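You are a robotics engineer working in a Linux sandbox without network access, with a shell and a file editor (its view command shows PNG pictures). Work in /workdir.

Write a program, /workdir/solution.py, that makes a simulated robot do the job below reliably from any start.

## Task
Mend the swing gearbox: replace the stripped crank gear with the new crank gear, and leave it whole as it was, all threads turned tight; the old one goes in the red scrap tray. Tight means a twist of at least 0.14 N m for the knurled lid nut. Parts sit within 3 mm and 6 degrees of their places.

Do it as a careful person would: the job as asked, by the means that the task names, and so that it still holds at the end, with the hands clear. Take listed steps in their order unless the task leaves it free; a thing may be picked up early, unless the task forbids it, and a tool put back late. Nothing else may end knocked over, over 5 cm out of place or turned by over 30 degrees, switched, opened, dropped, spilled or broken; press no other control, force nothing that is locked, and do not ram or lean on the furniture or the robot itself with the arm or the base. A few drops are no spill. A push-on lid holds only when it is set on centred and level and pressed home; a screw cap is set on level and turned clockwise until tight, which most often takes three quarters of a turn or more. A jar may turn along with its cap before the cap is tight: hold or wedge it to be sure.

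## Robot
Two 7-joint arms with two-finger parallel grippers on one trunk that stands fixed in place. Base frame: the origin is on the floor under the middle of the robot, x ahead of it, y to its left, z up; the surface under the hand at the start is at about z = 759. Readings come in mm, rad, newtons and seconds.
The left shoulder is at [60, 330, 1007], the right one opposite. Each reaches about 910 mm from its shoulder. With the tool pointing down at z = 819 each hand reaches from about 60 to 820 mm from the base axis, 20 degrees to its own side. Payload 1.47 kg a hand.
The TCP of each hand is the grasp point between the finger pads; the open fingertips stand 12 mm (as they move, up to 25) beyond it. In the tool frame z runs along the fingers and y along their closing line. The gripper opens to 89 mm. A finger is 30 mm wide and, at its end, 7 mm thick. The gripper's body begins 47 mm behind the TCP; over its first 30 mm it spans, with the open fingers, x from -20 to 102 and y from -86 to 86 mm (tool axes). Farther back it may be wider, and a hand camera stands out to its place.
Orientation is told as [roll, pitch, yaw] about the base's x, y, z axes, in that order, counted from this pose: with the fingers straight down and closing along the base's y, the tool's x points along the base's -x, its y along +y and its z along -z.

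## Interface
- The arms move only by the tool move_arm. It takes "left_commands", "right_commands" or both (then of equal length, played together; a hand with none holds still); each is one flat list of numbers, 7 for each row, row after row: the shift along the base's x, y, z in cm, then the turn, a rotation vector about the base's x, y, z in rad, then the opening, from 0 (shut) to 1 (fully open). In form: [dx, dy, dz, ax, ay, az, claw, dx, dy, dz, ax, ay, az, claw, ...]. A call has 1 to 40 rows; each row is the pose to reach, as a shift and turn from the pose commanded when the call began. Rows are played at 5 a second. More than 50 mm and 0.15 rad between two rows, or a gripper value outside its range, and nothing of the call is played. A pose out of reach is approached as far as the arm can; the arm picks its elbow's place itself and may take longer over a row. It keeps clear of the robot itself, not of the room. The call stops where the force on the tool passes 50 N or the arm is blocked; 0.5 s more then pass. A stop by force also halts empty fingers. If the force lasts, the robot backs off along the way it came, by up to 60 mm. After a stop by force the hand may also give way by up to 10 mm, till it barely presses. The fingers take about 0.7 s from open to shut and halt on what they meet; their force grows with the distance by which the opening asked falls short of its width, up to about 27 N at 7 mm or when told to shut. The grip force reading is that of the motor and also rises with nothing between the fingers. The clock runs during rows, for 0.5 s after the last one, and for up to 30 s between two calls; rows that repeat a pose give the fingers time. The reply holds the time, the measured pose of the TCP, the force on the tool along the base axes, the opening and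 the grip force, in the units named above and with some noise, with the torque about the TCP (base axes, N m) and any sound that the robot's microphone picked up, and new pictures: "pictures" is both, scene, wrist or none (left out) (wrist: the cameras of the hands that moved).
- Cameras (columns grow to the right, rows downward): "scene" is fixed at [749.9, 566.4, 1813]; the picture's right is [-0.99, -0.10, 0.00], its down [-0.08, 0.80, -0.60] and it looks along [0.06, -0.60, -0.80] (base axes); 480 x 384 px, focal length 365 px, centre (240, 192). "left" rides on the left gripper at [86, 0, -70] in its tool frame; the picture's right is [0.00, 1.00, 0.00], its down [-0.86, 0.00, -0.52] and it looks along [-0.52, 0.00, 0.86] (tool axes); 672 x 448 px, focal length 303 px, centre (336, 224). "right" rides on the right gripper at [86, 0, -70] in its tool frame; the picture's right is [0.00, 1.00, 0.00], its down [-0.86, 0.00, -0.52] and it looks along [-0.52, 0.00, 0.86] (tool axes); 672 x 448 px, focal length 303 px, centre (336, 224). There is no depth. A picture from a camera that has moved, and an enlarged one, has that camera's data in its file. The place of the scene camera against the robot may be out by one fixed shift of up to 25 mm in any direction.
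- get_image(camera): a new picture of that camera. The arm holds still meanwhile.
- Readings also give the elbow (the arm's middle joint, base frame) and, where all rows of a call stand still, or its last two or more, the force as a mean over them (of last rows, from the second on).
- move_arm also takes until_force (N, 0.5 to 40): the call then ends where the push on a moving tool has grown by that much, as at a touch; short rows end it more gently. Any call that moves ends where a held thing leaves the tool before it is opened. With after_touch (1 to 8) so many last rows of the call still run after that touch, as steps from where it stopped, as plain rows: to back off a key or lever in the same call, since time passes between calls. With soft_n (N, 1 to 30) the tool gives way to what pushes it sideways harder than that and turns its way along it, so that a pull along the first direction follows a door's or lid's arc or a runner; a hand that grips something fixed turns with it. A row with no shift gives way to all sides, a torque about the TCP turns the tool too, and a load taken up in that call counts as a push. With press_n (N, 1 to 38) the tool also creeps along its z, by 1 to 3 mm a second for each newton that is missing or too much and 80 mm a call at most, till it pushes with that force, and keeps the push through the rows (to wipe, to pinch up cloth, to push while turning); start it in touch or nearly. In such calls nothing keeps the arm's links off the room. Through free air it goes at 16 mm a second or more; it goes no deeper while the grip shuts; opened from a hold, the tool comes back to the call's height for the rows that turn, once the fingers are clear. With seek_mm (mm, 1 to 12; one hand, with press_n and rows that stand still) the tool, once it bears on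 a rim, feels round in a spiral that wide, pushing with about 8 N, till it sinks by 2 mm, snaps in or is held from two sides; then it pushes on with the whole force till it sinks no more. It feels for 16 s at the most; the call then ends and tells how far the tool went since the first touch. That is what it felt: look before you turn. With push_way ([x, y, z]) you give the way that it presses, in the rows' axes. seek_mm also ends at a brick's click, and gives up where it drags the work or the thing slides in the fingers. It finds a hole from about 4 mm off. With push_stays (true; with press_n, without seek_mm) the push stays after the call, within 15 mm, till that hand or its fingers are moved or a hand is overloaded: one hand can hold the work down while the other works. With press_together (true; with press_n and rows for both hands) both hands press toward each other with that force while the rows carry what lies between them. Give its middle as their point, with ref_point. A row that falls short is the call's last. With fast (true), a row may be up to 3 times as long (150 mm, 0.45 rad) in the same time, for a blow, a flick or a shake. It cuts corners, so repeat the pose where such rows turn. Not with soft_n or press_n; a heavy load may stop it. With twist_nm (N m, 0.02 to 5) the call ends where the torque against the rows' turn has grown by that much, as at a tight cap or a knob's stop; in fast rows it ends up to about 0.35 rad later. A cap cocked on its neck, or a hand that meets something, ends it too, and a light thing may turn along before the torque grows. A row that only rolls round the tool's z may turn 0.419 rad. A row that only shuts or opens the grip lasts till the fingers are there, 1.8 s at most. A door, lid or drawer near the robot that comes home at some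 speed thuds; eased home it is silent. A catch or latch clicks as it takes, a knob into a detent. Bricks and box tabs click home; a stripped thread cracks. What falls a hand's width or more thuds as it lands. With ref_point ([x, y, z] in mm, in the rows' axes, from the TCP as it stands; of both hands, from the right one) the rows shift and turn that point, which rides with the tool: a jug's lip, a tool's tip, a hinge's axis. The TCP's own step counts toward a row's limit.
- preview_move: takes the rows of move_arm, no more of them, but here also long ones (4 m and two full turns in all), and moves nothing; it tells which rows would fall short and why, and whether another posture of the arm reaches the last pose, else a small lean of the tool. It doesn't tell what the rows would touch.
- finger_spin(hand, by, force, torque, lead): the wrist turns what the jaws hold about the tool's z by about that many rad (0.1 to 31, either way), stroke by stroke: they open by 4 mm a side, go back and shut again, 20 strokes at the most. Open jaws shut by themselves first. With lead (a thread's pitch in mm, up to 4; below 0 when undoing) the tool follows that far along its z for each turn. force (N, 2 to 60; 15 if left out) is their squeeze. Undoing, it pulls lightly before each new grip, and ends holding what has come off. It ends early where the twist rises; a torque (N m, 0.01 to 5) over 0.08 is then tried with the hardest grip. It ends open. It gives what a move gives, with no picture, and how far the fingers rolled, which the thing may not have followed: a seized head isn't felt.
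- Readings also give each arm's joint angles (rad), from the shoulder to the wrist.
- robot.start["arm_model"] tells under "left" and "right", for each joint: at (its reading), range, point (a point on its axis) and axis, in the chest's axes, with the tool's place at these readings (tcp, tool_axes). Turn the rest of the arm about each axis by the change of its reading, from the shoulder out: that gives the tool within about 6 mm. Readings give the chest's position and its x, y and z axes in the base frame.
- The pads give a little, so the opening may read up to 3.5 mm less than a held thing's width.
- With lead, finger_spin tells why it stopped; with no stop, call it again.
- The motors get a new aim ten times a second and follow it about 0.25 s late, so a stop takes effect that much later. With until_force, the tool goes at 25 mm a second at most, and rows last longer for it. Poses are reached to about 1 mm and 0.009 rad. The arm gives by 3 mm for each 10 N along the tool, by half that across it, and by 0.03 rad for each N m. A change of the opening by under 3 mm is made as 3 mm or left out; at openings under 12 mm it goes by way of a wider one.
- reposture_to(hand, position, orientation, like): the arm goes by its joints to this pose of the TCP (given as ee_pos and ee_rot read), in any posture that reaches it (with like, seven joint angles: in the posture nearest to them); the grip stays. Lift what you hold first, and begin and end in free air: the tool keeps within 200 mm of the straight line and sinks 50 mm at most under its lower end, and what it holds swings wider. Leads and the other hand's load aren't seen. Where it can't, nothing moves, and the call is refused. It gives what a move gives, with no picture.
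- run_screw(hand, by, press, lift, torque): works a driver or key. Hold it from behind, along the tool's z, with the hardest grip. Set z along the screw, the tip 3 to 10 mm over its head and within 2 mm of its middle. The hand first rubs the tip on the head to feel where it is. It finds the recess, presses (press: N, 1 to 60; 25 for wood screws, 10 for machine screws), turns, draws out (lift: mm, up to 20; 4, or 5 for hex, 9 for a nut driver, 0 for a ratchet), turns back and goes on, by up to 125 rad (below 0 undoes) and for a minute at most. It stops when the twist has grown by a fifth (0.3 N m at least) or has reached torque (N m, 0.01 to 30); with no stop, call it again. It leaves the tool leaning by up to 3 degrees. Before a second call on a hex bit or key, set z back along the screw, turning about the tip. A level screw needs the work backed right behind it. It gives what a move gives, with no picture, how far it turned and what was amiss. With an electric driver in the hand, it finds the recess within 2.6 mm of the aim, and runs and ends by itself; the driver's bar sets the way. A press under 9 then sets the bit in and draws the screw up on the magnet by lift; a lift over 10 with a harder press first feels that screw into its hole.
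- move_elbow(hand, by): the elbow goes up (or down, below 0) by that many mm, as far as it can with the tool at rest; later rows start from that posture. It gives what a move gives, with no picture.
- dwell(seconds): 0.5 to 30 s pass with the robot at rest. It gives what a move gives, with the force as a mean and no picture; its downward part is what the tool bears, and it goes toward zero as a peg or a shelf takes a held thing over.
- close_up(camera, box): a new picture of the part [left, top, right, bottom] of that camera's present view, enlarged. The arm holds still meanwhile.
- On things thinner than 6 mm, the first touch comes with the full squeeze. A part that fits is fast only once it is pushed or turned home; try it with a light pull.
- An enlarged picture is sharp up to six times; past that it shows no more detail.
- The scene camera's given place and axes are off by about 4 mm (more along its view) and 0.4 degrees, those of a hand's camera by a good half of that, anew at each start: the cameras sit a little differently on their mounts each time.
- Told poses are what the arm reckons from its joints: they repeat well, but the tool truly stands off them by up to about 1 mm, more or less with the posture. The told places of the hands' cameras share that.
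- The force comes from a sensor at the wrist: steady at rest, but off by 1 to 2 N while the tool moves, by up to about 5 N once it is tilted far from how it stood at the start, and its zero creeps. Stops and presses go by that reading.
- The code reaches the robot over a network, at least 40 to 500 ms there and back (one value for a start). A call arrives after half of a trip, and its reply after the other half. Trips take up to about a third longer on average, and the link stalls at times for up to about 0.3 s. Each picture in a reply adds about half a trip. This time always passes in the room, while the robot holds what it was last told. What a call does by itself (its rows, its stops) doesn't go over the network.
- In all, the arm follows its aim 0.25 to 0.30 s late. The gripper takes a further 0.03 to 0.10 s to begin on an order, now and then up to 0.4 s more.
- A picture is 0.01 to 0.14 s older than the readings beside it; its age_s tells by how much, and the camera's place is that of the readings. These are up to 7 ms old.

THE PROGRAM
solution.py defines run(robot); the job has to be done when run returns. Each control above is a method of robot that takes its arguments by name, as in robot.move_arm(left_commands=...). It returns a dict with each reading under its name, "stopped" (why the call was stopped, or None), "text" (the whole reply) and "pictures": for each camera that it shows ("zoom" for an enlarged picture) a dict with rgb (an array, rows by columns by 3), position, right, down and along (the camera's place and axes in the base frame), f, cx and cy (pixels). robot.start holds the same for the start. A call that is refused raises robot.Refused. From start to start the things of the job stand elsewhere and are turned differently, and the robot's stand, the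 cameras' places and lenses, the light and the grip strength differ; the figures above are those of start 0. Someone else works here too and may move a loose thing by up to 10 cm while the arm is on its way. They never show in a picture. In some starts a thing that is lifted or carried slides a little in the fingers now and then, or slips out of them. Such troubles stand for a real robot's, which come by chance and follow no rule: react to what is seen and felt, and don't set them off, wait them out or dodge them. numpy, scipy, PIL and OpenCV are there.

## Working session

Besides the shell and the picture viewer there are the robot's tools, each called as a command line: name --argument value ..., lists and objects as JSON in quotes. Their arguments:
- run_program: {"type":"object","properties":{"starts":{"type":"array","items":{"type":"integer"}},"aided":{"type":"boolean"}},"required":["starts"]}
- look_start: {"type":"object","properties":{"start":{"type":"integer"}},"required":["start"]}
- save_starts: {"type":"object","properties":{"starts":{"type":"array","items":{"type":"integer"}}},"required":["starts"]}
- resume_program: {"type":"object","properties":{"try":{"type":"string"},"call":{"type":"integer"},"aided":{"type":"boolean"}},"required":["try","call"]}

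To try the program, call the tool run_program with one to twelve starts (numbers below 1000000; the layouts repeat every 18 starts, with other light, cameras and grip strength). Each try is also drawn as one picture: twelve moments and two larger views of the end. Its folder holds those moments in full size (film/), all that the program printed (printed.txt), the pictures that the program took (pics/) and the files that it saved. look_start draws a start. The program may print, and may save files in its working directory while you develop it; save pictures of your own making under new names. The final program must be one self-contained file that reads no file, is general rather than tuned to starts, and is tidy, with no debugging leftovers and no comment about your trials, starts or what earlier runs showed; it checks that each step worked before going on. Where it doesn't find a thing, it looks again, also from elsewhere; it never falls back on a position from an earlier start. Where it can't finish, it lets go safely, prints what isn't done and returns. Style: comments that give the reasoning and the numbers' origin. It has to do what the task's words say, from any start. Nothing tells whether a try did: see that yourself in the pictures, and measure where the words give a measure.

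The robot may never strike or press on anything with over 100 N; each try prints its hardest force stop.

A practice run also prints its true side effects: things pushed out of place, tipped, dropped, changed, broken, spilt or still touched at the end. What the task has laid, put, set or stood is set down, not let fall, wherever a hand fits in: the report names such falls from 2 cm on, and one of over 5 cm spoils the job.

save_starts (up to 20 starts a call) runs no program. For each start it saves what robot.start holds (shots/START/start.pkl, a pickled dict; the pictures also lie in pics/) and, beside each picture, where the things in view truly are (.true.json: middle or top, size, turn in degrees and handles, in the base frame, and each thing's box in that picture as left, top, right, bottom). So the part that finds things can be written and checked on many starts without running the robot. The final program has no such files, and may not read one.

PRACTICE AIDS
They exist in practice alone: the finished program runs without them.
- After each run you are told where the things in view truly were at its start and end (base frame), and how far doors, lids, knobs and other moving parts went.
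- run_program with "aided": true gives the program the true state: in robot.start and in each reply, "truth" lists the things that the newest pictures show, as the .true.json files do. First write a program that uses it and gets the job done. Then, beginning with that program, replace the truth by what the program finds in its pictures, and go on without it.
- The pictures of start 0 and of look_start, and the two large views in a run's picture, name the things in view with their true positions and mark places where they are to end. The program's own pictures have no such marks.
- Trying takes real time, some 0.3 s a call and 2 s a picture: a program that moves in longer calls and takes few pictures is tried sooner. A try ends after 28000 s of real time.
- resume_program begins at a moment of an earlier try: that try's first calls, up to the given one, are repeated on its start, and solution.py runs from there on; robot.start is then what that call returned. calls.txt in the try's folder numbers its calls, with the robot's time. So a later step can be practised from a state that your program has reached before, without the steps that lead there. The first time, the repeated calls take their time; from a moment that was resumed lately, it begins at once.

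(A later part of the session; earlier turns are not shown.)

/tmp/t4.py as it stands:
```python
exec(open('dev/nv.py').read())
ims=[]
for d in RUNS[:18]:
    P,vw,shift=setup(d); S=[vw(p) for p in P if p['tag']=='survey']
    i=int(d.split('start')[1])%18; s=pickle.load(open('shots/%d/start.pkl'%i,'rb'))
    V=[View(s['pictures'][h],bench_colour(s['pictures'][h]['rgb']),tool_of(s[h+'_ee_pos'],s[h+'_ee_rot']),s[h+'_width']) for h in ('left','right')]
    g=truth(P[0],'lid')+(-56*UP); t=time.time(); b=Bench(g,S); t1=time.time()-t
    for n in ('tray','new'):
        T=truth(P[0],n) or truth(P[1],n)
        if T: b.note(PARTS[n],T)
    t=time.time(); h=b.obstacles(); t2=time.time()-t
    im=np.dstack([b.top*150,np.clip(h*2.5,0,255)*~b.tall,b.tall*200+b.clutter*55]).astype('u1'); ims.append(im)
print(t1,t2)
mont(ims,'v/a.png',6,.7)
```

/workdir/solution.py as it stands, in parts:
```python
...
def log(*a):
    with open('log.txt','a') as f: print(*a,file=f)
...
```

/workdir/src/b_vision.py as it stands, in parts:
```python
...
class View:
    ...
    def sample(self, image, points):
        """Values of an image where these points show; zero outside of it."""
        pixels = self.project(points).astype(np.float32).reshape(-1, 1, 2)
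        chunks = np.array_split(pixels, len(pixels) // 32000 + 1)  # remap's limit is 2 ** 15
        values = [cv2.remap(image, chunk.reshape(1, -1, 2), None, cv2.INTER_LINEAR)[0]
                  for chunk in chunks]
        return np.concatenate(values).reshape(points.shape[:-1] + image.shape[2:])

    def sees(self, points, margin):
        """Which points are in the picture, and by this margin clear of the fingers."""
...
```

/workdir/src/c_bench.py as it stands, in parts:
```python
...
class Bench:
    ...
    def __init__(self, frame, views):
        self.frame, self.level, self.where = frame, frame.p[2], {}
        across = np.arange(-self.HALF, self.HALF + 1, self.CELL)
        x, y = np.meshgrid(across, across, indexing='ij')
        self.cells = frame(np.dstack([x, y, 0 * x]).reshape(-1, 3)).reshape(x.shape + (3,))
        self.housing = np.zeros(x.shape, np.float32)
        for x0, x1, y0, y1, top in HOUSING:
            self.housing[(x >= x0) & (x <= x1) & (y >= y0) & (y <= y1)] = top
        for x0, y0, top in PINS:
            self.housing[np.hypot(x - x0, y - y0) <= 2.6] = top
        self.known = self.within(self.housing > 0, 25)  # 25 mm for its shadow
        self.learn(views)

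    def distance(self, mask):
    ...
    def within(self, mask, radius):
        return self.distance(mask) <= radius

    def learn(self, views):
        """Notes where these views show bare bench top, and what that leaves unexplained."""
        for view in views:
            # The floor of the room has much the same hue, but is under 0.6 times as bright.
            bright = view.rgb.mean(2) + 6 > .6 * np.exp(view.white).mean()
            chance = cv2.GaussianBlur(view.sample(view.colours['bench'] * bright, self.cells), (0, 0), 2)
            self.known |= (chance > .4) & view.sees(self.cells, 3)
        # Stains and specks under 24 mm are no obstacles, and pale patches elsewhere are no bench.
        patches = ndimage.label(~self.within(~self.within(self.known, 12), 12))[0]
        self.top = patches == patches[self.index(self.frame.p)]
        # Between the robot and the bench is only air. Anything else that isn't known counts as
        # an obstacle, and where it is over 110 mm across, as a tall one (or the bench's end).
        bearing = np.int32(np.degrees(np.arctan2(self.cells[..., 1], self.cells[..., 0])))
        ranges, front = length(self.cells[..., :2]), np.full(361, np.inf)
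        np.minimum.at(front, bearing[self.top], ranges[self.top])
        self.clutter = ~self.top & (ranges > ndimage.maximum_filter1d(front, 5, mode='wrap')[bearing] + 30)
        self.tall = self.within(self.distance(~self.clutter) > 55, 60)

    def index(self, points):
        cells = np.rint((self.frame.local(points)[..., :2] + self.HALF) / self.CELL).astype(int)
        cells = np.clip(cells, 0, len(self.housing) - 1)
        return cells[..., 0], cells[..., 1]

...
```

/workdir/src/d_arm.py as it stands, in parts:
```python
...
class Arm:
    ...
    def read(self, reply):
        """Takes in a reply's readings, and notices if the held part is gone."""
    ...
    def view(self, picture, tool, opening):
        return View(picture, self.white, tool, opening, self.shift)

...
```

View /workdir/v/a.png

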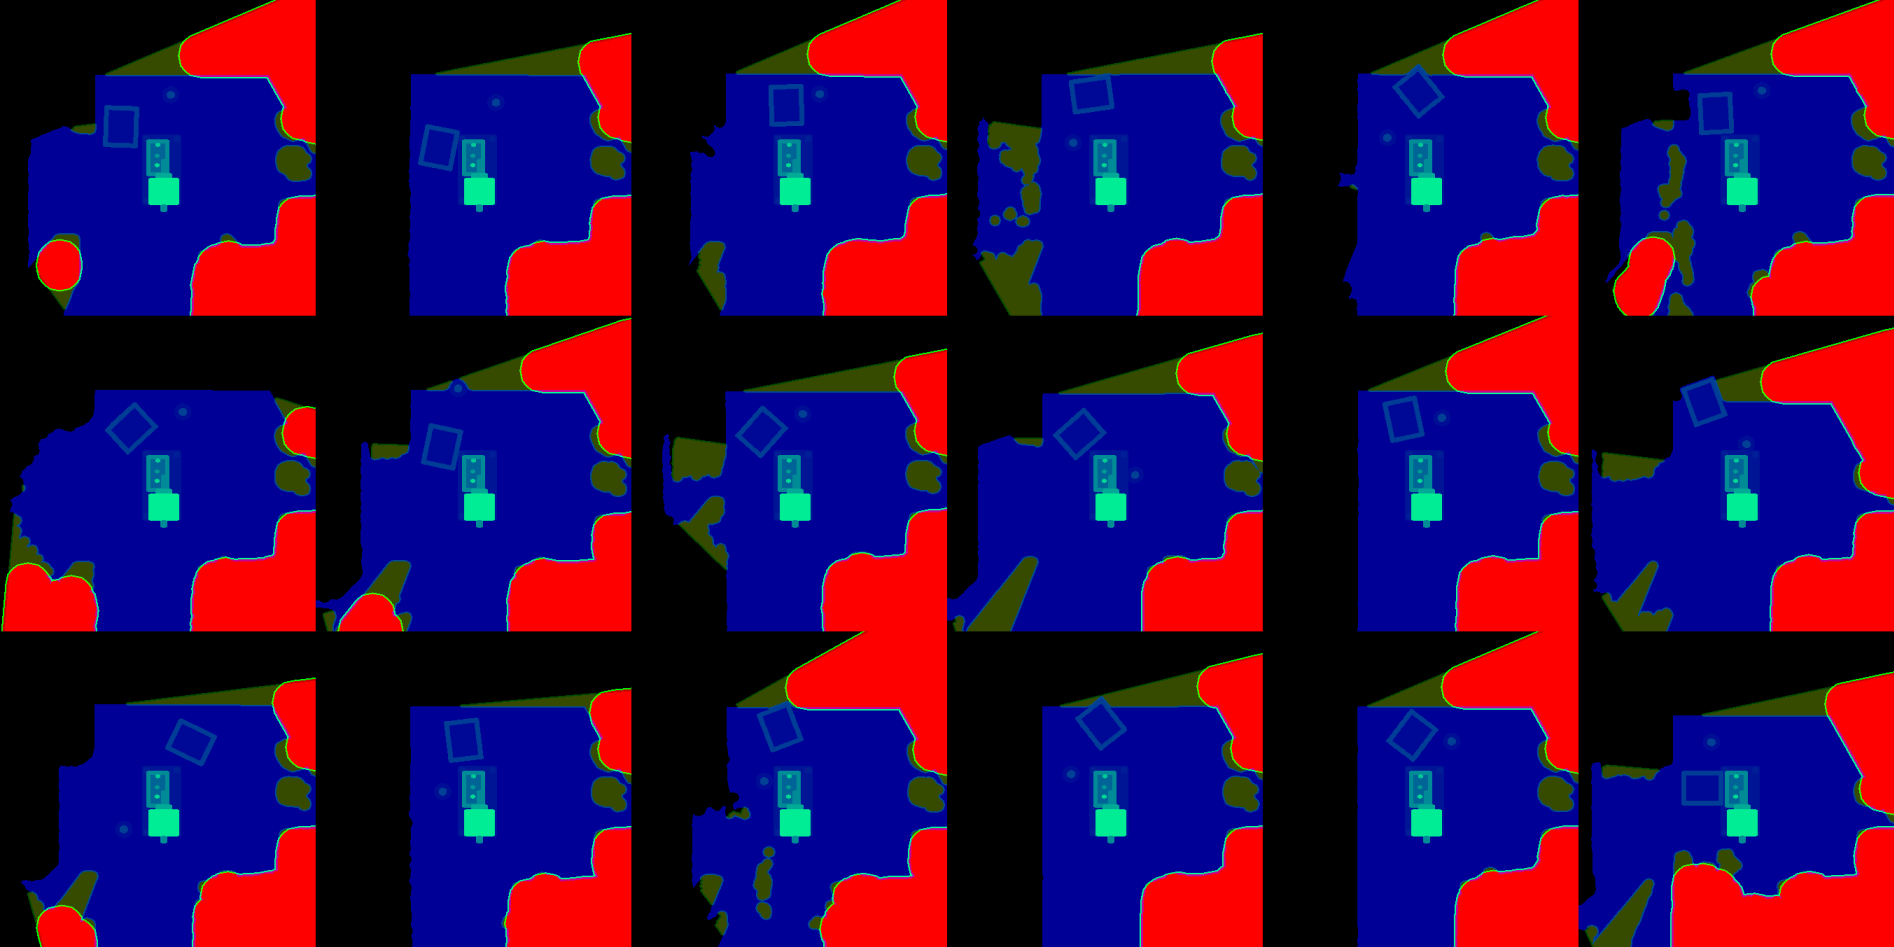

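```bash
cd /workdir; python3 - <<'EOF'
s=open('src/c_bench.py').read()
a=s.index("        self.known = self.within(self.housing > 0, 25)"); b=s.index("        self.learn(views)")
s=s[:a]+'''        self.known = self.within(self.housing > 0, 25)  # 25 mm for its shadow
        self.beside = self.within(self.housing > 0, 70) & ~self.known
'''+s[b:]
a=s.index("        for view in views:\n            # The floor"); b=s.index("        # Stains and specks")
s=s[:a]+'''        for view in views:
            # The room's floor can have the bench's colour, but a sharp step lies between them:
            # so the bench is what is pale, smooth and in one piece with the gearbox's surroundings.
            logs = np.log(view.sample(np.float32(view.rgb), self.cells) + 6) - view.white
            tone = logs.mean(2)
            smooth = ndimage.gaussian_gradient_magnitude(tone, 1.5) < .012
            pale = (tone > -.5) & (np.ptp(ndimage.gaussian_filter(logs, (1, 1, 0)), axis=2) < .15)
            patches = ndimage.label(ndimage.binary_opening(smooth & pale, iterations=3))[0]
            counts = np.bincount(patches[self.beside], minlength=patches.max() + 1)
            counts[0] = 0
            self.known |= self.within((counts > 300)[patches], 4) & view.sees(self.cells, 3)
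'''+s[b:]
open('src/c_bench.py','w').write(s)
EOF
python3 /tmp/t4.py
```

```text
0.31935787200927734 0.005621194839477539
```

View /workdir/v/a.png

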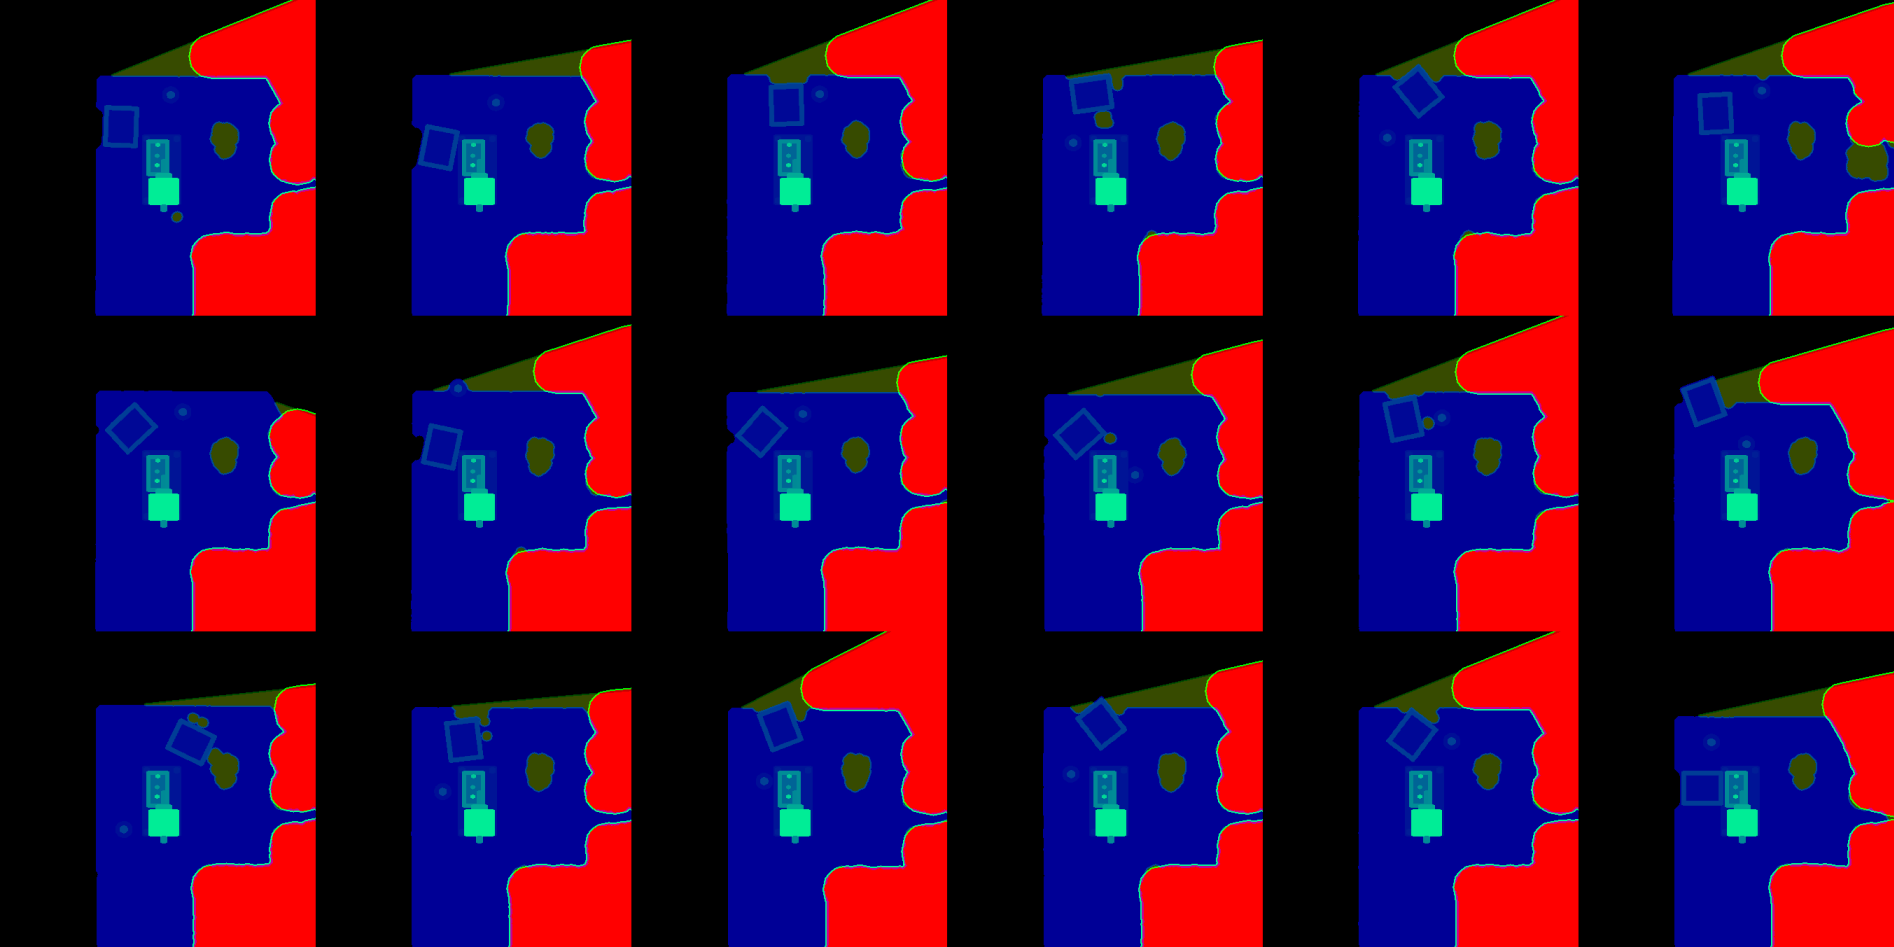

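```bash
cd /workdir; wc -l src/*.py; cat src/a_geometry.py
```

```text
  374 src/a_geometry.py
  272 src/b_vision.py
  122 src/c_bench.py
  161 src/d_arm.py
  619 src/e_job.py
 1548 total
"""Mend the swing gearbox: replace its stripped crank gear.

The order is that of the leaflet on the bench: knob, nut, lid, worm wheel and stripped gear come
off, the stripped gear goes into the red tray, then new gear, wheel, lid, nut and knob go on.

One arm does the work. Its hand camera finds each part by fitting the part's outline to the edges
and colours in the pictures. A part is looked at again on the way to every grip, watched while it
is carried and checked once it is fitted. One that was moved or has fallen is searched for, stood
upright within reach (by either arm) and then taken as usual.

Lengths are in mm, angles in rad, forces in N.
"""
import functools
import re

import cv2
import numpy as np
from scipy import ndimage
from scipy.spatial.transform import Rotation


class Setback(Exception):
    """A step did not work, but can be tried again after a new look."""


class Stuck(Exception):
    """The job cannot go on."""


# ---------------------------------------------------------------------------------------------
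# Geometry
# ---------------------------------------------------------------------------------------------

PI = np.pi
X, Y, UP = np.eye(3)
DOWN = np.diag([-1., 1., -1.])  # the tool's axes at zero roll, pitch and yaw


def length(v):
    return np.linalg.norm(v, axis=-1)


def unit(v):
    return v / np.maximum(length(v), 1e-9)[..., None]


def wrap(angle):
    return (angle + PI) % (2 * PI) - PI


def turn(axis, angle=1.):
    """Matrices of turns by angle about axis; without an angle, axis is a rotation vector."""
    vectors = np.asarray(axis, float) * np.asarray(angle, float)[..., None]
    return Rotation.from_rotvec(vectors.reshape(-1, 3)).as_matrix().reshape(vectors.shape + (3,))


def swing(a, b):
    """Rotation vector of the shortest turn from direction a to direction b."""
    return unit(np.cross(a, b)) * np.arccos(np.clip((a * b).sum(-1), -1, 1))[..., None]


def grid(*axes):
    return np.stack(np.meshgrid(*axes, indexing='ij'), -1).reshape(-1, len(axes))


def around(count):
    return np.arange(count) * 2 * PI / count


def peaks(points, scores, apart, count):
    """Indices of the best scoring points that lie at least this far apart."""
    scores, found = np.array(scores, float), []
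    while len(found) < count and np.isfinite(scores).any():
        found.append(np.argmax(scores))
        scores[length(points - points[found[-1]]) < apart] = -np.inf
    return found


class Pose:
    """A place p and axes R (as columns), or an array of such poses."""

    def __init__(self, p, R=np.eye(3)):
        p = np.asarray(p, float)
        shape = np.broadcast_shapes(p.shape[:-1], R.shape[:-2])
        self.p, self.R = np.broadcast_to(p, shape + (3,)), np.broadcast_to(R, shape + (3, 3))

    def __call__(self, points):
        """Carries a point, or a list of points, from this frame to the outer one."""
        points = np.asarray(points, float)
        if points.ndim == 1:
            return self.p + self.R @ points
        return self.p[..., None, :] + points @ self.R.swapaxes(-1, -2)

    def local(self, points):
        return (points - self.p) @ self.R

    def __mul__(self, other):
        return Pose(self.p + (self.R @ other.p[..., None])[..., 0], self.R @ other.R)

    def __add__(self, shift):
        return Pose(self.p + shift, self.R)

    def __getitem__(self, index):
        return Pose(self.p[index], self.R[index])

    def inverse(self):
        R = self.R.swapaxes(-1, -2)
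        return Pose(-(R @ self.p[..., None])[..., 0], R)

    def about(self, point, R):
        """This pose given the axes R, while its own point stays where it is."""
        return Pose(self(point) - R @ point, R)

    @property
    def axis(self):
        return self.R[..., 2]

    @property
    def tilt(self):
        return np.arccos(np.clip(self.R[..., 2, 2], -1, 1))

    @property
    def heading(self):
        return np.arctan2(self.R[..., 1, 0], self.R[..., 0, 0])


def circle(radius, z, step, centre=(0, 0)):
    """Points along a level circle, and its direction at each."""
    angles = around(max(10, int(2 * PI * radius / step)))
    x, y = np.cos(angles), np.sin(angles)
    points = np.stack([centre[0] + radius * x, centre[1] + radius * y, z + 0 * x], 1)
    return points, np.stack([-y, x, 0 * x], 1)


def line(a, b, step):
    """Points along a line, and its direction at each."""
    a, b = np.array(a, float), np.array(b, float)
    count = max(1, int(length(b - a) / step))
    share = (np.arange(count)[:, None] + .5) / count
    return a + share * (b - a), np.tile(unit(b - a), (count, 1))


def skin(low, high, step):
    """Points all over the faces of a block, its corners among them."""
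    points = grid(*(np.linspace(a, b, int(np.ceil((b - a) / step)) + 1)
                    for a, b in zip(low, high)))
    return points[((points == low) | (points == high)).any(1)]


class Round:
    """A turned part: its profile (radius, height) from the foot up, the rims that show as edges
    from any side, and the radii at which it has teeth."""

    step = 1.2
    grain = 2.  # pitch of a search for it: its outline still catches an edge half that far off

    def __init__(self, profile, rims, teeth=()):
        self.profile = np.array([(0, 0), *profile, (0, profile[-1][1])], float)
        self.rims, self.teeth = rims, teeth
        self.radius, self.height = self.profile.max(0)
        self.middle = UP * self.height / 2
        rings = [a + share * (b - a) for a, b in zip(self.profile, self.profile[1:])
                 for share in np.arange(0, 1, 2.5 / length(b - a))]
        self.points = np.vstack([circle(r, z, 2.5)[0] for r, z in rings])
        # Turned over about its widest part, it looks much the same from above.
        waist = self.profile[self.profile[:, 0] > self.radius - 1, 1].mean()
        self.twins = [Pose(UP * 2 * waist, turn(Y, PI))]

    def covers(self, points):
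        radii, heights = self.profile.T
        limit = np.interp(points[..., 2], heights + 1e-4 * np.arange(len(heights)), radii)
        return length(points[..., :2]) < limit - .15

    blocks = covers

    def curves(self, eye):
        """The rims and the silhouette as seen from eye: points, directions, toothed or not."""
        found = [(*circle(r, z, self.step * (1 if r > 4 else .6)), r) for r, z in self.rims]
        distance, bearing = max(length(eye[:2]), 1e-6), np.arctan2(eye[1], eye[0])
        below = PI
        for (r0, z0), (r1, z1) in zip(self.profile, self.profile[1:]):
            # This band of the surface faces the eye within `half` to each side of its bearing.
            offset = r0 * (z1 - z0) + (r1 - r0) * (eye[2] - z0)
            half = np.arccos(np.clip(offset / max(distance * (z1 - z0), 1e-6), -1, 1))
            if 0 < half < PI:
                for angle in (bearing - half, bearing + half):
                    out = turn(UP, angle) @ X
                    found.append((*line(r0 * out + z0 * UP, r1 * out + z1 * UP, self.step), r0))
            if r0 > 0 and (r0, z0) not in self.rims:
                points, ways = circle(r0, z0, self.step)
                aside = np.arccos(np.clip(points[:, :2] @ eye[:2] / r0 / distance, -1, 1))
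                brink = (aside < half) != (aside < below)
                found.append((points[brink], ways[brink], r0))
            below = half
        return [(points, ways, r in self.teeth) for points, ways, r in found]


class Shell:
    """A thin-walled box, open at its top (a tray) or at its foot (a lid)."""

    step = 3.
    grain = 5.

    def __init__(self, size, wall, open_top, holes=()):
        self.size, self.wall, self.open_top, self.holes = np.array(size, float), wall, open_top, holes
        self.radius, self.height = length(self.size[:2]) / 2, size[2]
        self.middle = UP * self.height / 2
        half = self.size / 2
        points = np.vstack([skin(self.middle - half + inset, self.middle + half - inset, 3)
                            for inset in (0, wall - .01)])
        self.points = points[~self.hollow(points)]
        # Turned over or end for end, only its holes tell the difference.
        self.twins = [Pose([0, 0, 0]).about(self.middle, turn(axis, PI)) for axis in (X, Y, UP)]

    def hollow(self, points):
        depth = points[..., 2] if self.open_top else self.height - points[..., 2]
        within = (np.abs(points[..., :2]) < self.size[:2] / 2 - self.wall).all(-1)
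        return within & (depth > self.wall)

    def covers(self, points):
        return (np.abs(points - self.middle) < self.size / 2 - .15).all(-1)

    def blocks(self, points):
        return self.covers(points) & ~self.hollow(points)

    def curves(self, eye):
        """Its twelve edges, and its holes, sampled densely to give them weight."""
        corners = np.array([[1, 1, 0], [-1, 1, 0], [-1, -1, 0], [1, -1, 0]]) * self.size / 2
        rise = self.height * UP
        found = [line(a, b, self.step) for p, q in zip(corners, np.roll(corners, 1, 0))
                 for a, b in ((p, q), (p + rise, q + rise), (p, p + rise))]
        face = self.height - (self.wall + .4 if eye[2] < self.height else 0)
        found += [circle(r, face, .7, (x, y)) for x, y, r in self.holes]
        return [(points, ways, False) for points, ways in found]


# ---------------------------------------------------------------------------------------------
# The things of the job
#
# Sizes and places within the gearbox were measured on it with the hand camera. The gearbox frame
# has its origin on the bench under the middle of the lid, x from the nut toward the motor, z up.
# A part's own frame has its origin in the middle of its foot.
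# ---------------------------------------------------------------------------------------------

class Thing:
    """Something to find. Its colour names an entry of COLOURS, its bulk is a rough radius."""

    def __init__(self, name, colour, bulk, shape):
        self.name, self.colour, self.bulk, self.shape = name, colour, bulk, shape


class Part(Thing):
    """A part of the gearbox.

    seat: where its foot sits in the gearbox. pin: the height of its foot where it meets its pin.
    grip: for the plain grip from above, the TCP's height over the foot, the opening that fits
    into the gearbox beforehand, and the width held.
    holds: where else the pads can bear: a point, the closing line and the width.
    """

    def __init__(self, name, colour, bulk, shape, seat, pin, grip, holds):
        super().__init__(name, colour, bulk, shape)
        self.seat, self.pin, self.holds = np.array(seat, float), pin, holds
        self.grip_height, self.opening, self.width = grip


def crank_gear(name, colour, radius):
    shape = Round([(radius, 0), (radius, 5.8), (6.8, 5.8), (6.8, 26)],
                  [(radius, 0), (radius, 5.8), (6.8, 5.8), (6.8, 26), (2.9, 26), (2.9, 0)],
                  teeth=[radius])
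    return Part(name, colour, 15, shape, seat=(-6, -2, 40), pin=61, grip=(38, 28, 13),
                holds=[((0, 0, 19), Y, 13), ((0, 0, 2.9), Y, 40.5)])


KNOB = Part('knob', 'black', 10,
            Round([(7, 0), (7, 12), (11, 15), (11, 25.4), (9.9, 27), (3, 28)], [(7, 0), (2.7, 0)]),
            seat=(21, -2, 74), pin=87, grip=(35, 40, 22), holds=[((0, 0, 20.5), Y, 22)])
NUT = Part('lid nut', 'brass', 10,
           Round([(6, 0), (6, 7.5), (11, 7.5), (10.75, 20)],
                 [(6, 0), (11, 7.5), (10.75, 20), (2.95, 20), (2.95, 0)]),
           seat=(-37, 0, 72), pin=81, grip=(32, 36, 21.3), holds=[((0, 0, 13.8), Y, 21.3)])
LID = Part('lid', 'grey', 32,
           Shell((96, 56, 16), 2.4, False, holes=[(-37, 0, 3.2), (21, -2, 3.2)]),
           seat=(0, 0, 56), pin=75, grip=(26, 72, 56),
           holds=[((x, 0, 8), Y, 56) for x in (0, -36, 36)]
           + [((x, y, 8), UP, 16) for x, y in ((0, -24), (0, 24), (-44, 0), (44, 0))])
WHEEL = Part('worm wheel', 'blue', 13,
             Round([(7, 0), (7, 8), (16.5, 8), (16.5, 13.6), (6.7, 13.6), (6.7, 26)],
                   [(7, 0), (16.5, 8), (16.5, 13.6), (6.7, 13.6), (6.7, 26), (2.9, 26), (2.9, 0)],
                   teeth=[7, 16.5]),
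             seat=(21, -2, 40), pin=87, grip=(42.5, 28, 13),
             holds=[((0, 0, 21), Y, 13), ((0, 0, 10.8), Y, 34)])
OLD_GEAR = crank_gear('stripped crank gear', 'brown', 19.9)
NEW_GEAR = crank_gear('new crank gear', 'white', 19.5)
TRAY = Thing('scrap tray', 'red', 55, Shell((110, 90, 25), 4, True))
TRAY_FLOOR = 4

# What stays of the gearbox, as blocks (x from, x to, y from, y to, top); later ones win.
HOUSING = [(-62, 130, -40, 63, 8),  # base plate
           *((x, x + 9, y, y + 9, 12) for x in (-58, 117) for y in (-36, 50)),  # its bolts
           (-48, 48, -28, 28, 56), (-45, 45, -25, 25, 40),  # walls and floor of the box
           (8, 45, 13, 22, 55),  # worm
           (48, 62, -2, 36, 68), (62, 130, -22, 56, 95), (130, 150, 12, 22, 56)]  # motor
PINS = [(-37, 0, 81), (-6, -2, 61), (21, -2, 87)]  # stud, crank pin and long shaft, 5 mm thick

# Mean and spread of each colour as (log brightness, log red/green, log blue/green). They are
# taken relative to the bench top, which cancels a camera's gain and colour cast.
COLOURS = {'bench': ((-.05, 0, 0), (.25, .012, .018)),
           'black': ((-1.2, -.02, .05), (.35, .05, .06)),
           'brass': ((-.35, .17, -.6), (.45, .07, .18)),
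           'grey': ((-.1, -.033, .085), (.35, .02, .025)),
           'blue': ((-.7, -.32, .5), (.45, .13, .15)),
           'brown': ((-.7, .24, -.34), (.35, .05, .08)),
           'white': ((0, -.017, .04), (.22, .012, .015)),
           'green': ((-.8, -.24, -.02), (.4, .07, .04)),
           'red': ((-.75, .75, .04), (.45, .2, .09))}


# ---------------------------------------------------------------------------------------------
# The hand, in the tool frame
# ---------------------------------------------------------------------------------------------

OPEN = 88.7


def fingertip(opening):
    """How far the fingertips stand beyond the TCP; they move on arcs (measured by touch)."""
    return np.interp(opening, [0, 12, 30, 40, 56, 66, 89], [24.3, 25.3, 25.1, 24.1, 22, 19.8, 12.3])


def finger_blocks(opening):
    """Opposite corners of the blocks of the finger on the +y side, as the hand camera sees it."""
    inner, tip = opening / 2, fingertip(opening)
    return np.array([[[-14, inner, tip - 50], [14, inner + 9, tip]],
                     [[-10, inner, tip - 50], [10, inner + 12.5, tip - 18]],
                     [[-15, inner, tip - 58], [15, inner + 20, tip - 39]],
                     [[-15, inner, -60], [15, inner + 42, tip - 52]]])


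@functools.lru_cache(None)
def hand_points(opening):
    """Points all over the fingers, the gripper's body, the camera and the wrist."""
    finger = [skin(*block, step) for block, step in zip(finger_blocks(opening), (5, 10, 15, 20))]
    body = [skin((-20, -50, -77), (20, 50, -47), 20), skin((20, -25, -100), (102, 25, -47), 20),
            skin((-48, -55, -290), (48, 55, -77), 40)]
    return np.vstack(finger + [points * [1, -1, 1] for points in finger] + body)


class OpenJaws:
    """The edges of the fully open fingers that their camera sees."""

    radius, height, middle = 55, 0, np.zeros(3)
    edges = [((13, 53.65, 11.2), (13, 53.65, -3.8), 1), ((13, 53, 12.16), (13, 48.6, 12.16), .4),
             ((9, 44.4, 9.48), (-10, 44.4, 9.48), 2), ((-13.93, 44.4, 8), (-13.93, 44.4, -22), 2),
             ((10, 56.96, -7), (10, 56.96, -26), 2)]

    def blocks(self, points):
        return np.zeros(points.shape[:-1], bool)

    def curves(self, eye):
        return [(points * side, ways * side, False) for side in ([1, 1, 1], [1, -1, 1])
                for points, ways in (line(*edge) for edge in self.edges)]


def hand_axes(yaw, lean=np.zeros(3)):
    """The tool's axes when it is turned by yaw and then leant by a level rotation vector."""
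    return turn(lean) @ turn(UP, yaw) @ DOWN


def yaw_and_lean(tool):
    lean = swing(-UP, tool.axis)
    return Pose(tool.p, turn(-lean) @ tool.R @ DOWN).heading, lean
```

```bash
cd /workdir; cat src/b_vision.py
```

```text
# ---------------------------------------------------------------------------------------------
# Seeing
# ---------------------------------------------------------------------------------------------

def bench_colour(rgb):
    """The log colour of the bench top: the commonest hue among a wide picture's bright pixels."""
    logs = np.log(cv2.blur(rgb, (5, 5))[::4, ::4].reshape(-1, 3) + 6.)
    logs = logs[logs.mean(1) >= np.percentile(logs.mean(1), 60)]
    hues = logs[:, [0, 2]] - logs[:, 1:2]
    near = np.ones(len(hues), bool)
    for radius in (.08, .04, .03, .02):
        nearer = np.abs(hues - np.median(hues[near], 0)).max(1) < radius
        near = nearer if nearer.any() else near
    return np.median(logs[near], 0)


class View:
    """A picture with its camera. A hand's picture also knows where the fingers are in it."""

    def __init__(self, picture, white, tool=None, opening=None, shift=np.zeros(3)):
        self.rgb, self.white, self.tool, self.opening = picture['rgb'], white, tool, opening
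        self.eye = np.array(picture['position'], float) + (0 if tool is None else tool.R @ shift)
        self.axes = np.array([picture['right'], picture['down'], picture['along']], float)
        self.focal, self.centre = picture['f'], np.array([picture['cx'], picture['cy']]) - .5
        self.edge_maps = {}

    def project(self, points):
        seen = (points - self.eye) @ self.axes.T
        return self.centre + self.focal * seen[..., :2] / np.maximum(seen[..., 2:], 1)

    def scale(self, point):
        """Pixels to a millimetre at this point."""
        return self.focal / length(point - self.eye)

    def sample(self, image, points):
        """Values of an image where these points show; zero outside of it."""
        pixels = self.project(points).astype(np.float32).reshape(-1, 1, 2)
        chunks = np.array_split(pixels, len(pixels) // 32000 + 1)  # remap's limit is 2 ** 15
        values = [cv2.remap(image, chunk.reshape(1, -1, 2), None, cv2.INTER_LINEAR)[0]
                  for chunk in chunks]
        return np.concatenate(values).reshape(points.shape[:-1] + image.shape[2:])

    def sees(self, points, margin):
        """Which points are in the picture, and by this margin clear of the fingers."""
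        pixels = self.project(points)
        seen = (pixels > 2).all(-1) & (pixels < np.array(self.rgb.shape[1::-1]) - 3).all(-1)
        if self.tool is not None:
            eye = self.tool.local(self.eye)
            rays = self.tool.local(points) - eye + 1e-6
            rays[..., 1] = np.abs(rays[..., 1])
            for low, high in finger_blocks(self.opening):
                a, b = (low - margin - eye) / rays, (high + margin - eye) / rays
                seen &= np.minimum(a, b).max(-1) > np.minimum(np.maximum(a, b).min(-1), 1)
        return seen

    def edges(self, blur):
        """The direction of the edges (as a vector at twice its angle) at a blur in pixels.

        Contrast is divided out down to the grain of the picture, so that the faint outline of the
        white gear on the pale bench counts as much as that of the black knob."""
        level = max(0, round(2 * np.log2(blur)))
        if level not in self.edge_maps:
            blur = 2 ** (level / 2)
            opponents = np.float32([[.33, 1.4, -.8], [.34, -1.4, -.8], [.33, 0, 1.6]])
            logs = cv2.GaussianBlur(np.log(self.rgb + np.float32(12)) @ opponents, (0, 0), blur)
            dx, dy = (cv2.Sobel(logs, -1, *order) * (blur / 8) for order in ((1, 0), (0, 1)))
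            xx, yy, xy = (dx * dx).sum(2), (dy * dy).sum(2), (dx * dy).sum(2)
            energy = (xx + yy + cv2.GaussianBlur(xx + yy, (0, 0), 2.5 * blur)) / 2 + .015 ** 2
            self.edge_maps[level] = np.dstack([xx - yy, 2 * xy]) / energy[..., None]
        return self.edge_maps[level]

    def colours(self):
        """For each of COLOURS, the chance at each pixel that it is that colour."""
        smooth = cv2.GaussianBlur(np.float32(self.rgb), (0, 0), max(1, self.focal / 500))
        logs = np.log(smooth + 6) - np.float32(self.white)
        tones = np.dstack([logs.mean(2), logs[..., 0] - logs[..., 1], logs[..., 2] - logs[..., 1]])
        likeness = {}
        for name, (mean, spread) in COLOURS.items():
            distance = (((tones - np.float32(mean)) / np.float32(spread)) ** 2).sum(2)
            # Long tails allow for gloss and shade.
            likeness[name] = (1 + distance / 8) ** -5.5 / np.float32(np.prod(spread))
        total = sum(likeness.values()) + 8  # the constant stands for all other colours
        return {name: value / total for name, value in likeness.items()}


class Outline:
    """The edges of a shape that a view should show, if the shape stands about at this pose."""

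    def __init__(self, shape, pose, view):
        eye = pose.local(view.eye)
        curves = shape.curves(eye)
        points, ways = (np.vstack([curve[i] for curve in curves]) for i in (0, 1))
        toothed = np.concatenate([np.full(len(curve[0]), curve[2]) for curve in curves])
        steps = np.geomspace(.6, 2 * shape.radius + shape.height, 24)[:, None]
        seen = ~shape.blocks(points[:, None] + unit(eye - points)[:, None] * steps).any(1)
        seen &= view.sees(pose(points), .3)
        self.points, self.toothed, self.view = points[seen], toothed[seen], view
        along = view.project(pose(self.points + .1 * ways[seen])) - view.project(pose(self.points))
        angles = 2 * np.arctan2(along[:, 1], along[:, 0])
        self.normals = -np.stack([np.cos(angles), np.sin(angles)], 1)
        self.scale = view.scale(pose(shape.middle))

    def response(self, poses, blur):
        """For each pose, the summed strength of edges that run the right way (blur in mm)."""
        total = np.zeros(len(poses.p))
        # Teeth make a smooth edge only at a blur of about their own size.
        for which, width in ((~self.toothed, blur), (self.toothed, max(blur, .8))):
            if which.any():
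                edges = self.view.edges(width * self.scale)
                found = self.view.sample(edges, poses(self.points[which]))
                total += (found * self.normals[which]).sum((1, 2))
        return total


def edge_score(outlines, poses, blur):
    """About 1 where the whole outline lies on edges; a few points alone can't score that."""
    count = sum(len(outline.points) for outline in outlines)
    return sum(outline.response(poses, blur) for outline in outlines) / max(count, 40)


def colour_score(thing, pose, views, shifts):
    """How much more of the thing's colour lies within its silhouette than round it (-1 to 1)."""
    shape, total = thing.shape, 0
    size = np.hypot(shape.radius, shape.height / 2)
    across = np.linspace(-1.2 * size, 1.2 * size, 17)
    for view in views:
        sight = unit(pose.local(view.eye) - shape.middle)
        side = unit(np.cross(sight, [.6, .8, .01]))
        screen = shape.middle + grid(across, across) @ np.array([side, np.cross(sight, side)])
        within = shape.covers(screen[:, None] + np.linspace(-size, size, 21)[:, None] * sight).any(1)
        border = ndimage.binary_dilation(within.reshape(17, 17), np.ones((3, 3))).ravel() & ~within
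        seen = view.sees(pose(screen), 0)
        within, border = within & seen, border & seen
        weights = within / max(within.sum(), 5) - border / max(border.sum(), 5)
        if weights.any():
            points = (pose + shifts)(screen[weights != 0])
            total = total + view.sample(view.colours[thing.colour], points) @ weights[weights != 0]
    return total / len(views)


def refine(shape, pose, views, spread, blurs):
    """Moves a pose onto the edges, from coarse blur to fine, by the cross-entropy method.

    spread tells how far it is likely to be off: along the base's axes, then about its own."""
    spread = np.array(spread, float)
    free = spread > 0
    travel = (spread * np.repeat([1, .7 * shape.radius + 5], 3))[free]

    def moved(samples):
        change = np.zeros(samples.shape[:-1] + (6,))
        change[..., free] = samples * spread[free]
        return pose.about(shape.middle, pose.R @ turn(change[..., 3:])) + change[..., :3]

    random = np.random.default_rng(0)
    weights = np.log(21 / np.arange(1, 21))
    weights /= weights.sum()
    mean, scatter = np.zeros(free.sum()), 0
    for blur in blurs:
        outlines = [Outline(shape, moved(mean), view) for view in views]
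        scatter = scatter + np.diag(np.minimum(1.5 * blur / travel, 1) ** 2)
        for _ in range(5):
            samples = random.multivariate_normal(mean, scatter, 200)
            # Going one spread away from the guess has to gain about 1 % of a perfect score.
            merit = 60 * edge_score(outlines, moved(samples), blur) - (samples ** 2).sum(1) / 2
            best = samples[np.argsort(-merit)[:len(weights)]]
            scatter, mean = ((best - mean).T * weights) @ (best - mean), weights @ best
    return moved(mean)


def judge(thing, pose, views):
    """Edge and colour score together: near 2 for a thing in full view, near 0 for bare bench."""
    outlines = [Outline(thing.shape, pose, view) for view in views]
    edges = edge_score(outlines, pose[None], .25)
    return float((edges + colour_score(thing, pose, views, np.zeros((1, 3))))[0])


def fit(thing, views, guesses, reach, spread, keep=1):
    """Tries each guessed pose at all shifts within reach, and refines the best few that differ."""
    shape, grain = thing.shape, thing.shape.grain
    shifts = grain * grid(*(np.arange(-(far // grain), far // grain + 1) for far in reach))
    poses, scores = [], []
    for guess in guesses:
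        outlines = [Outline(shape, guess, view) for view in views]
        score = edge_score(outlines, guess + shifts, .65 * grain)
        score += colour_score(thing, guess, views, shifts)
        poses.append(guess + shifts[np.argmax(score)])
        scores.append(score.max())
    # Poses differ by their axis and, for a box, by the line of its long side.
    traits = [np.append(pose.axis, np.outer(pose.R[:, 0], pose.R[:, 0]) * isinstance(shape, Shell))
              for pose in poses]
    blurs = np.geomspace(.6 * grain, .2, 4)
    return [refine(shape, poses[i], views, spread, blurs)
            for i in peaks(np.array(traits), scores, .45, keep)]


def recognise(thing, views, middle, doubt):
    """The pose of a thing that lies any way up about at this point, and its score.

    doubt tells what to take off the score of a pose in which the thing could hardly lie."""
    shape, boxy = thing.shape, isinstance(thing.shape, Shell)
    count = 70 if boxy else 200  # directions spread evenly by the golden angle, 24 or 14 deg apart
    ups = turn(UP, 2.39996 * np.arange(count)) @ turn(Y, np.arccos(np.linspace(1, -1, count)))
    guesses = [Pose(middle - up @ shape.middle, up @ turn(UP, spin))
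               for up in ups for spin in (around(24)[:12] if boxy else [0])]

    def merit(pose):
        return judge(thing, pose, views) - doubt(pose)

    size = 2 * shape.grain
    best = max(fit(thing, views, guesses, [size] * 3, [size] * 3 + [.3, .3, .3 * boxy], keep=8),
               key=merit)
    best = max((refine(shape, pose, views, [2, 2, 2, .1, .1, .1 * boxy], (.8, .4, .2))
                for pose in [best] + [best * twin for twin in shape.twins]), key=merit)
    return best, merit(best)


def blobs(thing, views, centre, reach, floor, count):
    """Likely places of a thing's middle: spots of its colour and size on which the views agree."""
    across = np.arange(-reach, reach + 1, thing.bulk / 4)
    heights = np.arange(8, 105, min(thing.bulk / 2, 8))  # it may lie on top of the gearbox
    points = grid(centre[0] + across, centre[1] + across, floor + heights)
    total = witnesses = 0
    for view in views:
        chance, size = view.colours[thing.colour], thing.bulk * view.scale(centre)
        spot, surround = (cv2.GaussianBlur(chance, (0, 0), k * size) for k in (.5, 1.6))
        seen = view.sees(points, 3)
        total, witnesses = total + view.sample(spot - surround, points) * seen, witnesses + seen
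    # One view alone is worth less and leaves the height open: then the lowest place is taken.
    scores = total / np.maximum(witnesses, 1.33) - .0005 * (points[:, 2] - floor)
    return [points[i] for i in peaks(points * [1, 1, .3], scores, 2 * thing.bulk, count)]


def find_gearbox(views, centre, reach, floors, pitch):
    """The rough pose of the whole gearbox from its pattern of colours, and a score up to 1."""
    along = np.arange(-50, 121, 24)
    pattern = [('green', 3, np.vstack([grid(along, [-33, 55], [8]), grid([-55], [-20, 10, 40], [8])])),
               ('bench', 1, np.vstack([grid(along, [-58, 81], [0]), grid([-80], [-20, 10, 40], [0])])),
               ('grey', 1, grid([-14, 0, 40], [-16, 16], [72])),
               ('brass', 1.5, grid([-37], [0], [84, 90])), ('black', 1, grid([21], [-2], [92, 100]))]
    chances = [{colour: cv2.GaussianBlur(view.colours[colour], (0, 0), pitch / 2 * view.scale(centre))
                for colour, _, _ in pattern} for view in views]
    across = np.arange(-reach, reach + 1, pitch)
    places = grid(centre[0] + across, centre[1] + across, floors)
    # Only places with some green near them are worth the whole pattern.
    green = sum(view.sample(cv2.GaussianBlur(chance['green'], (0, 0), 40 * view.scale(centre)), places)
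                for view, chance in zip(views, chances))
    places = places[np.argsort(-green)[:2500]]
    found = []
    for yaw in around(int(400 / pitch)):
        poses = Pose(places, turn(UP, yaw))
        score = sum(weight * view.sample(chance[colour], poses(points)).mean(1)
                    for view, chance in zip(views, chances) for colour, weight, points in pattern)
        found.append((poses[np.argmax(score)], score.max() / 7.5 / len(views)))
    return max(found, key=lambda pair: pair[1])


def camera_shift(pictures, tool):
    """How far a hand camera sits from its told place (tool frame), judged by the open fingers.

    The brightest value of each pixel over several pictures leaves the black fingers on a light
    ground. tool is the pose at the first picture."""
    view = View(dict(pictures[0], rgb=np.max([picture['rgb'] for picture in pictures], 0)), None)
    jaws, across = OpenJaws(), np.arange(-6, 6.1, .75)
    shifts = grid(across, across, np.arange(-16, 16.1, 1.6)) @ view.axes
    scores = edge_score([Outline(jaws, tool, view)], tool + shifts, 1)
    fits = [refine(jaws, tool + shifts[i], [view], [2, 2, 2, 0, 0, 0], (.6, .35))
            for i in peaks(shifts, scores, 3, 3)]
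    best = max(fits, key=lambda pose: edge_score([Outline(jaws, pose, view)], pose[None], .35)[0])
    return -tool.local(best.p)
```

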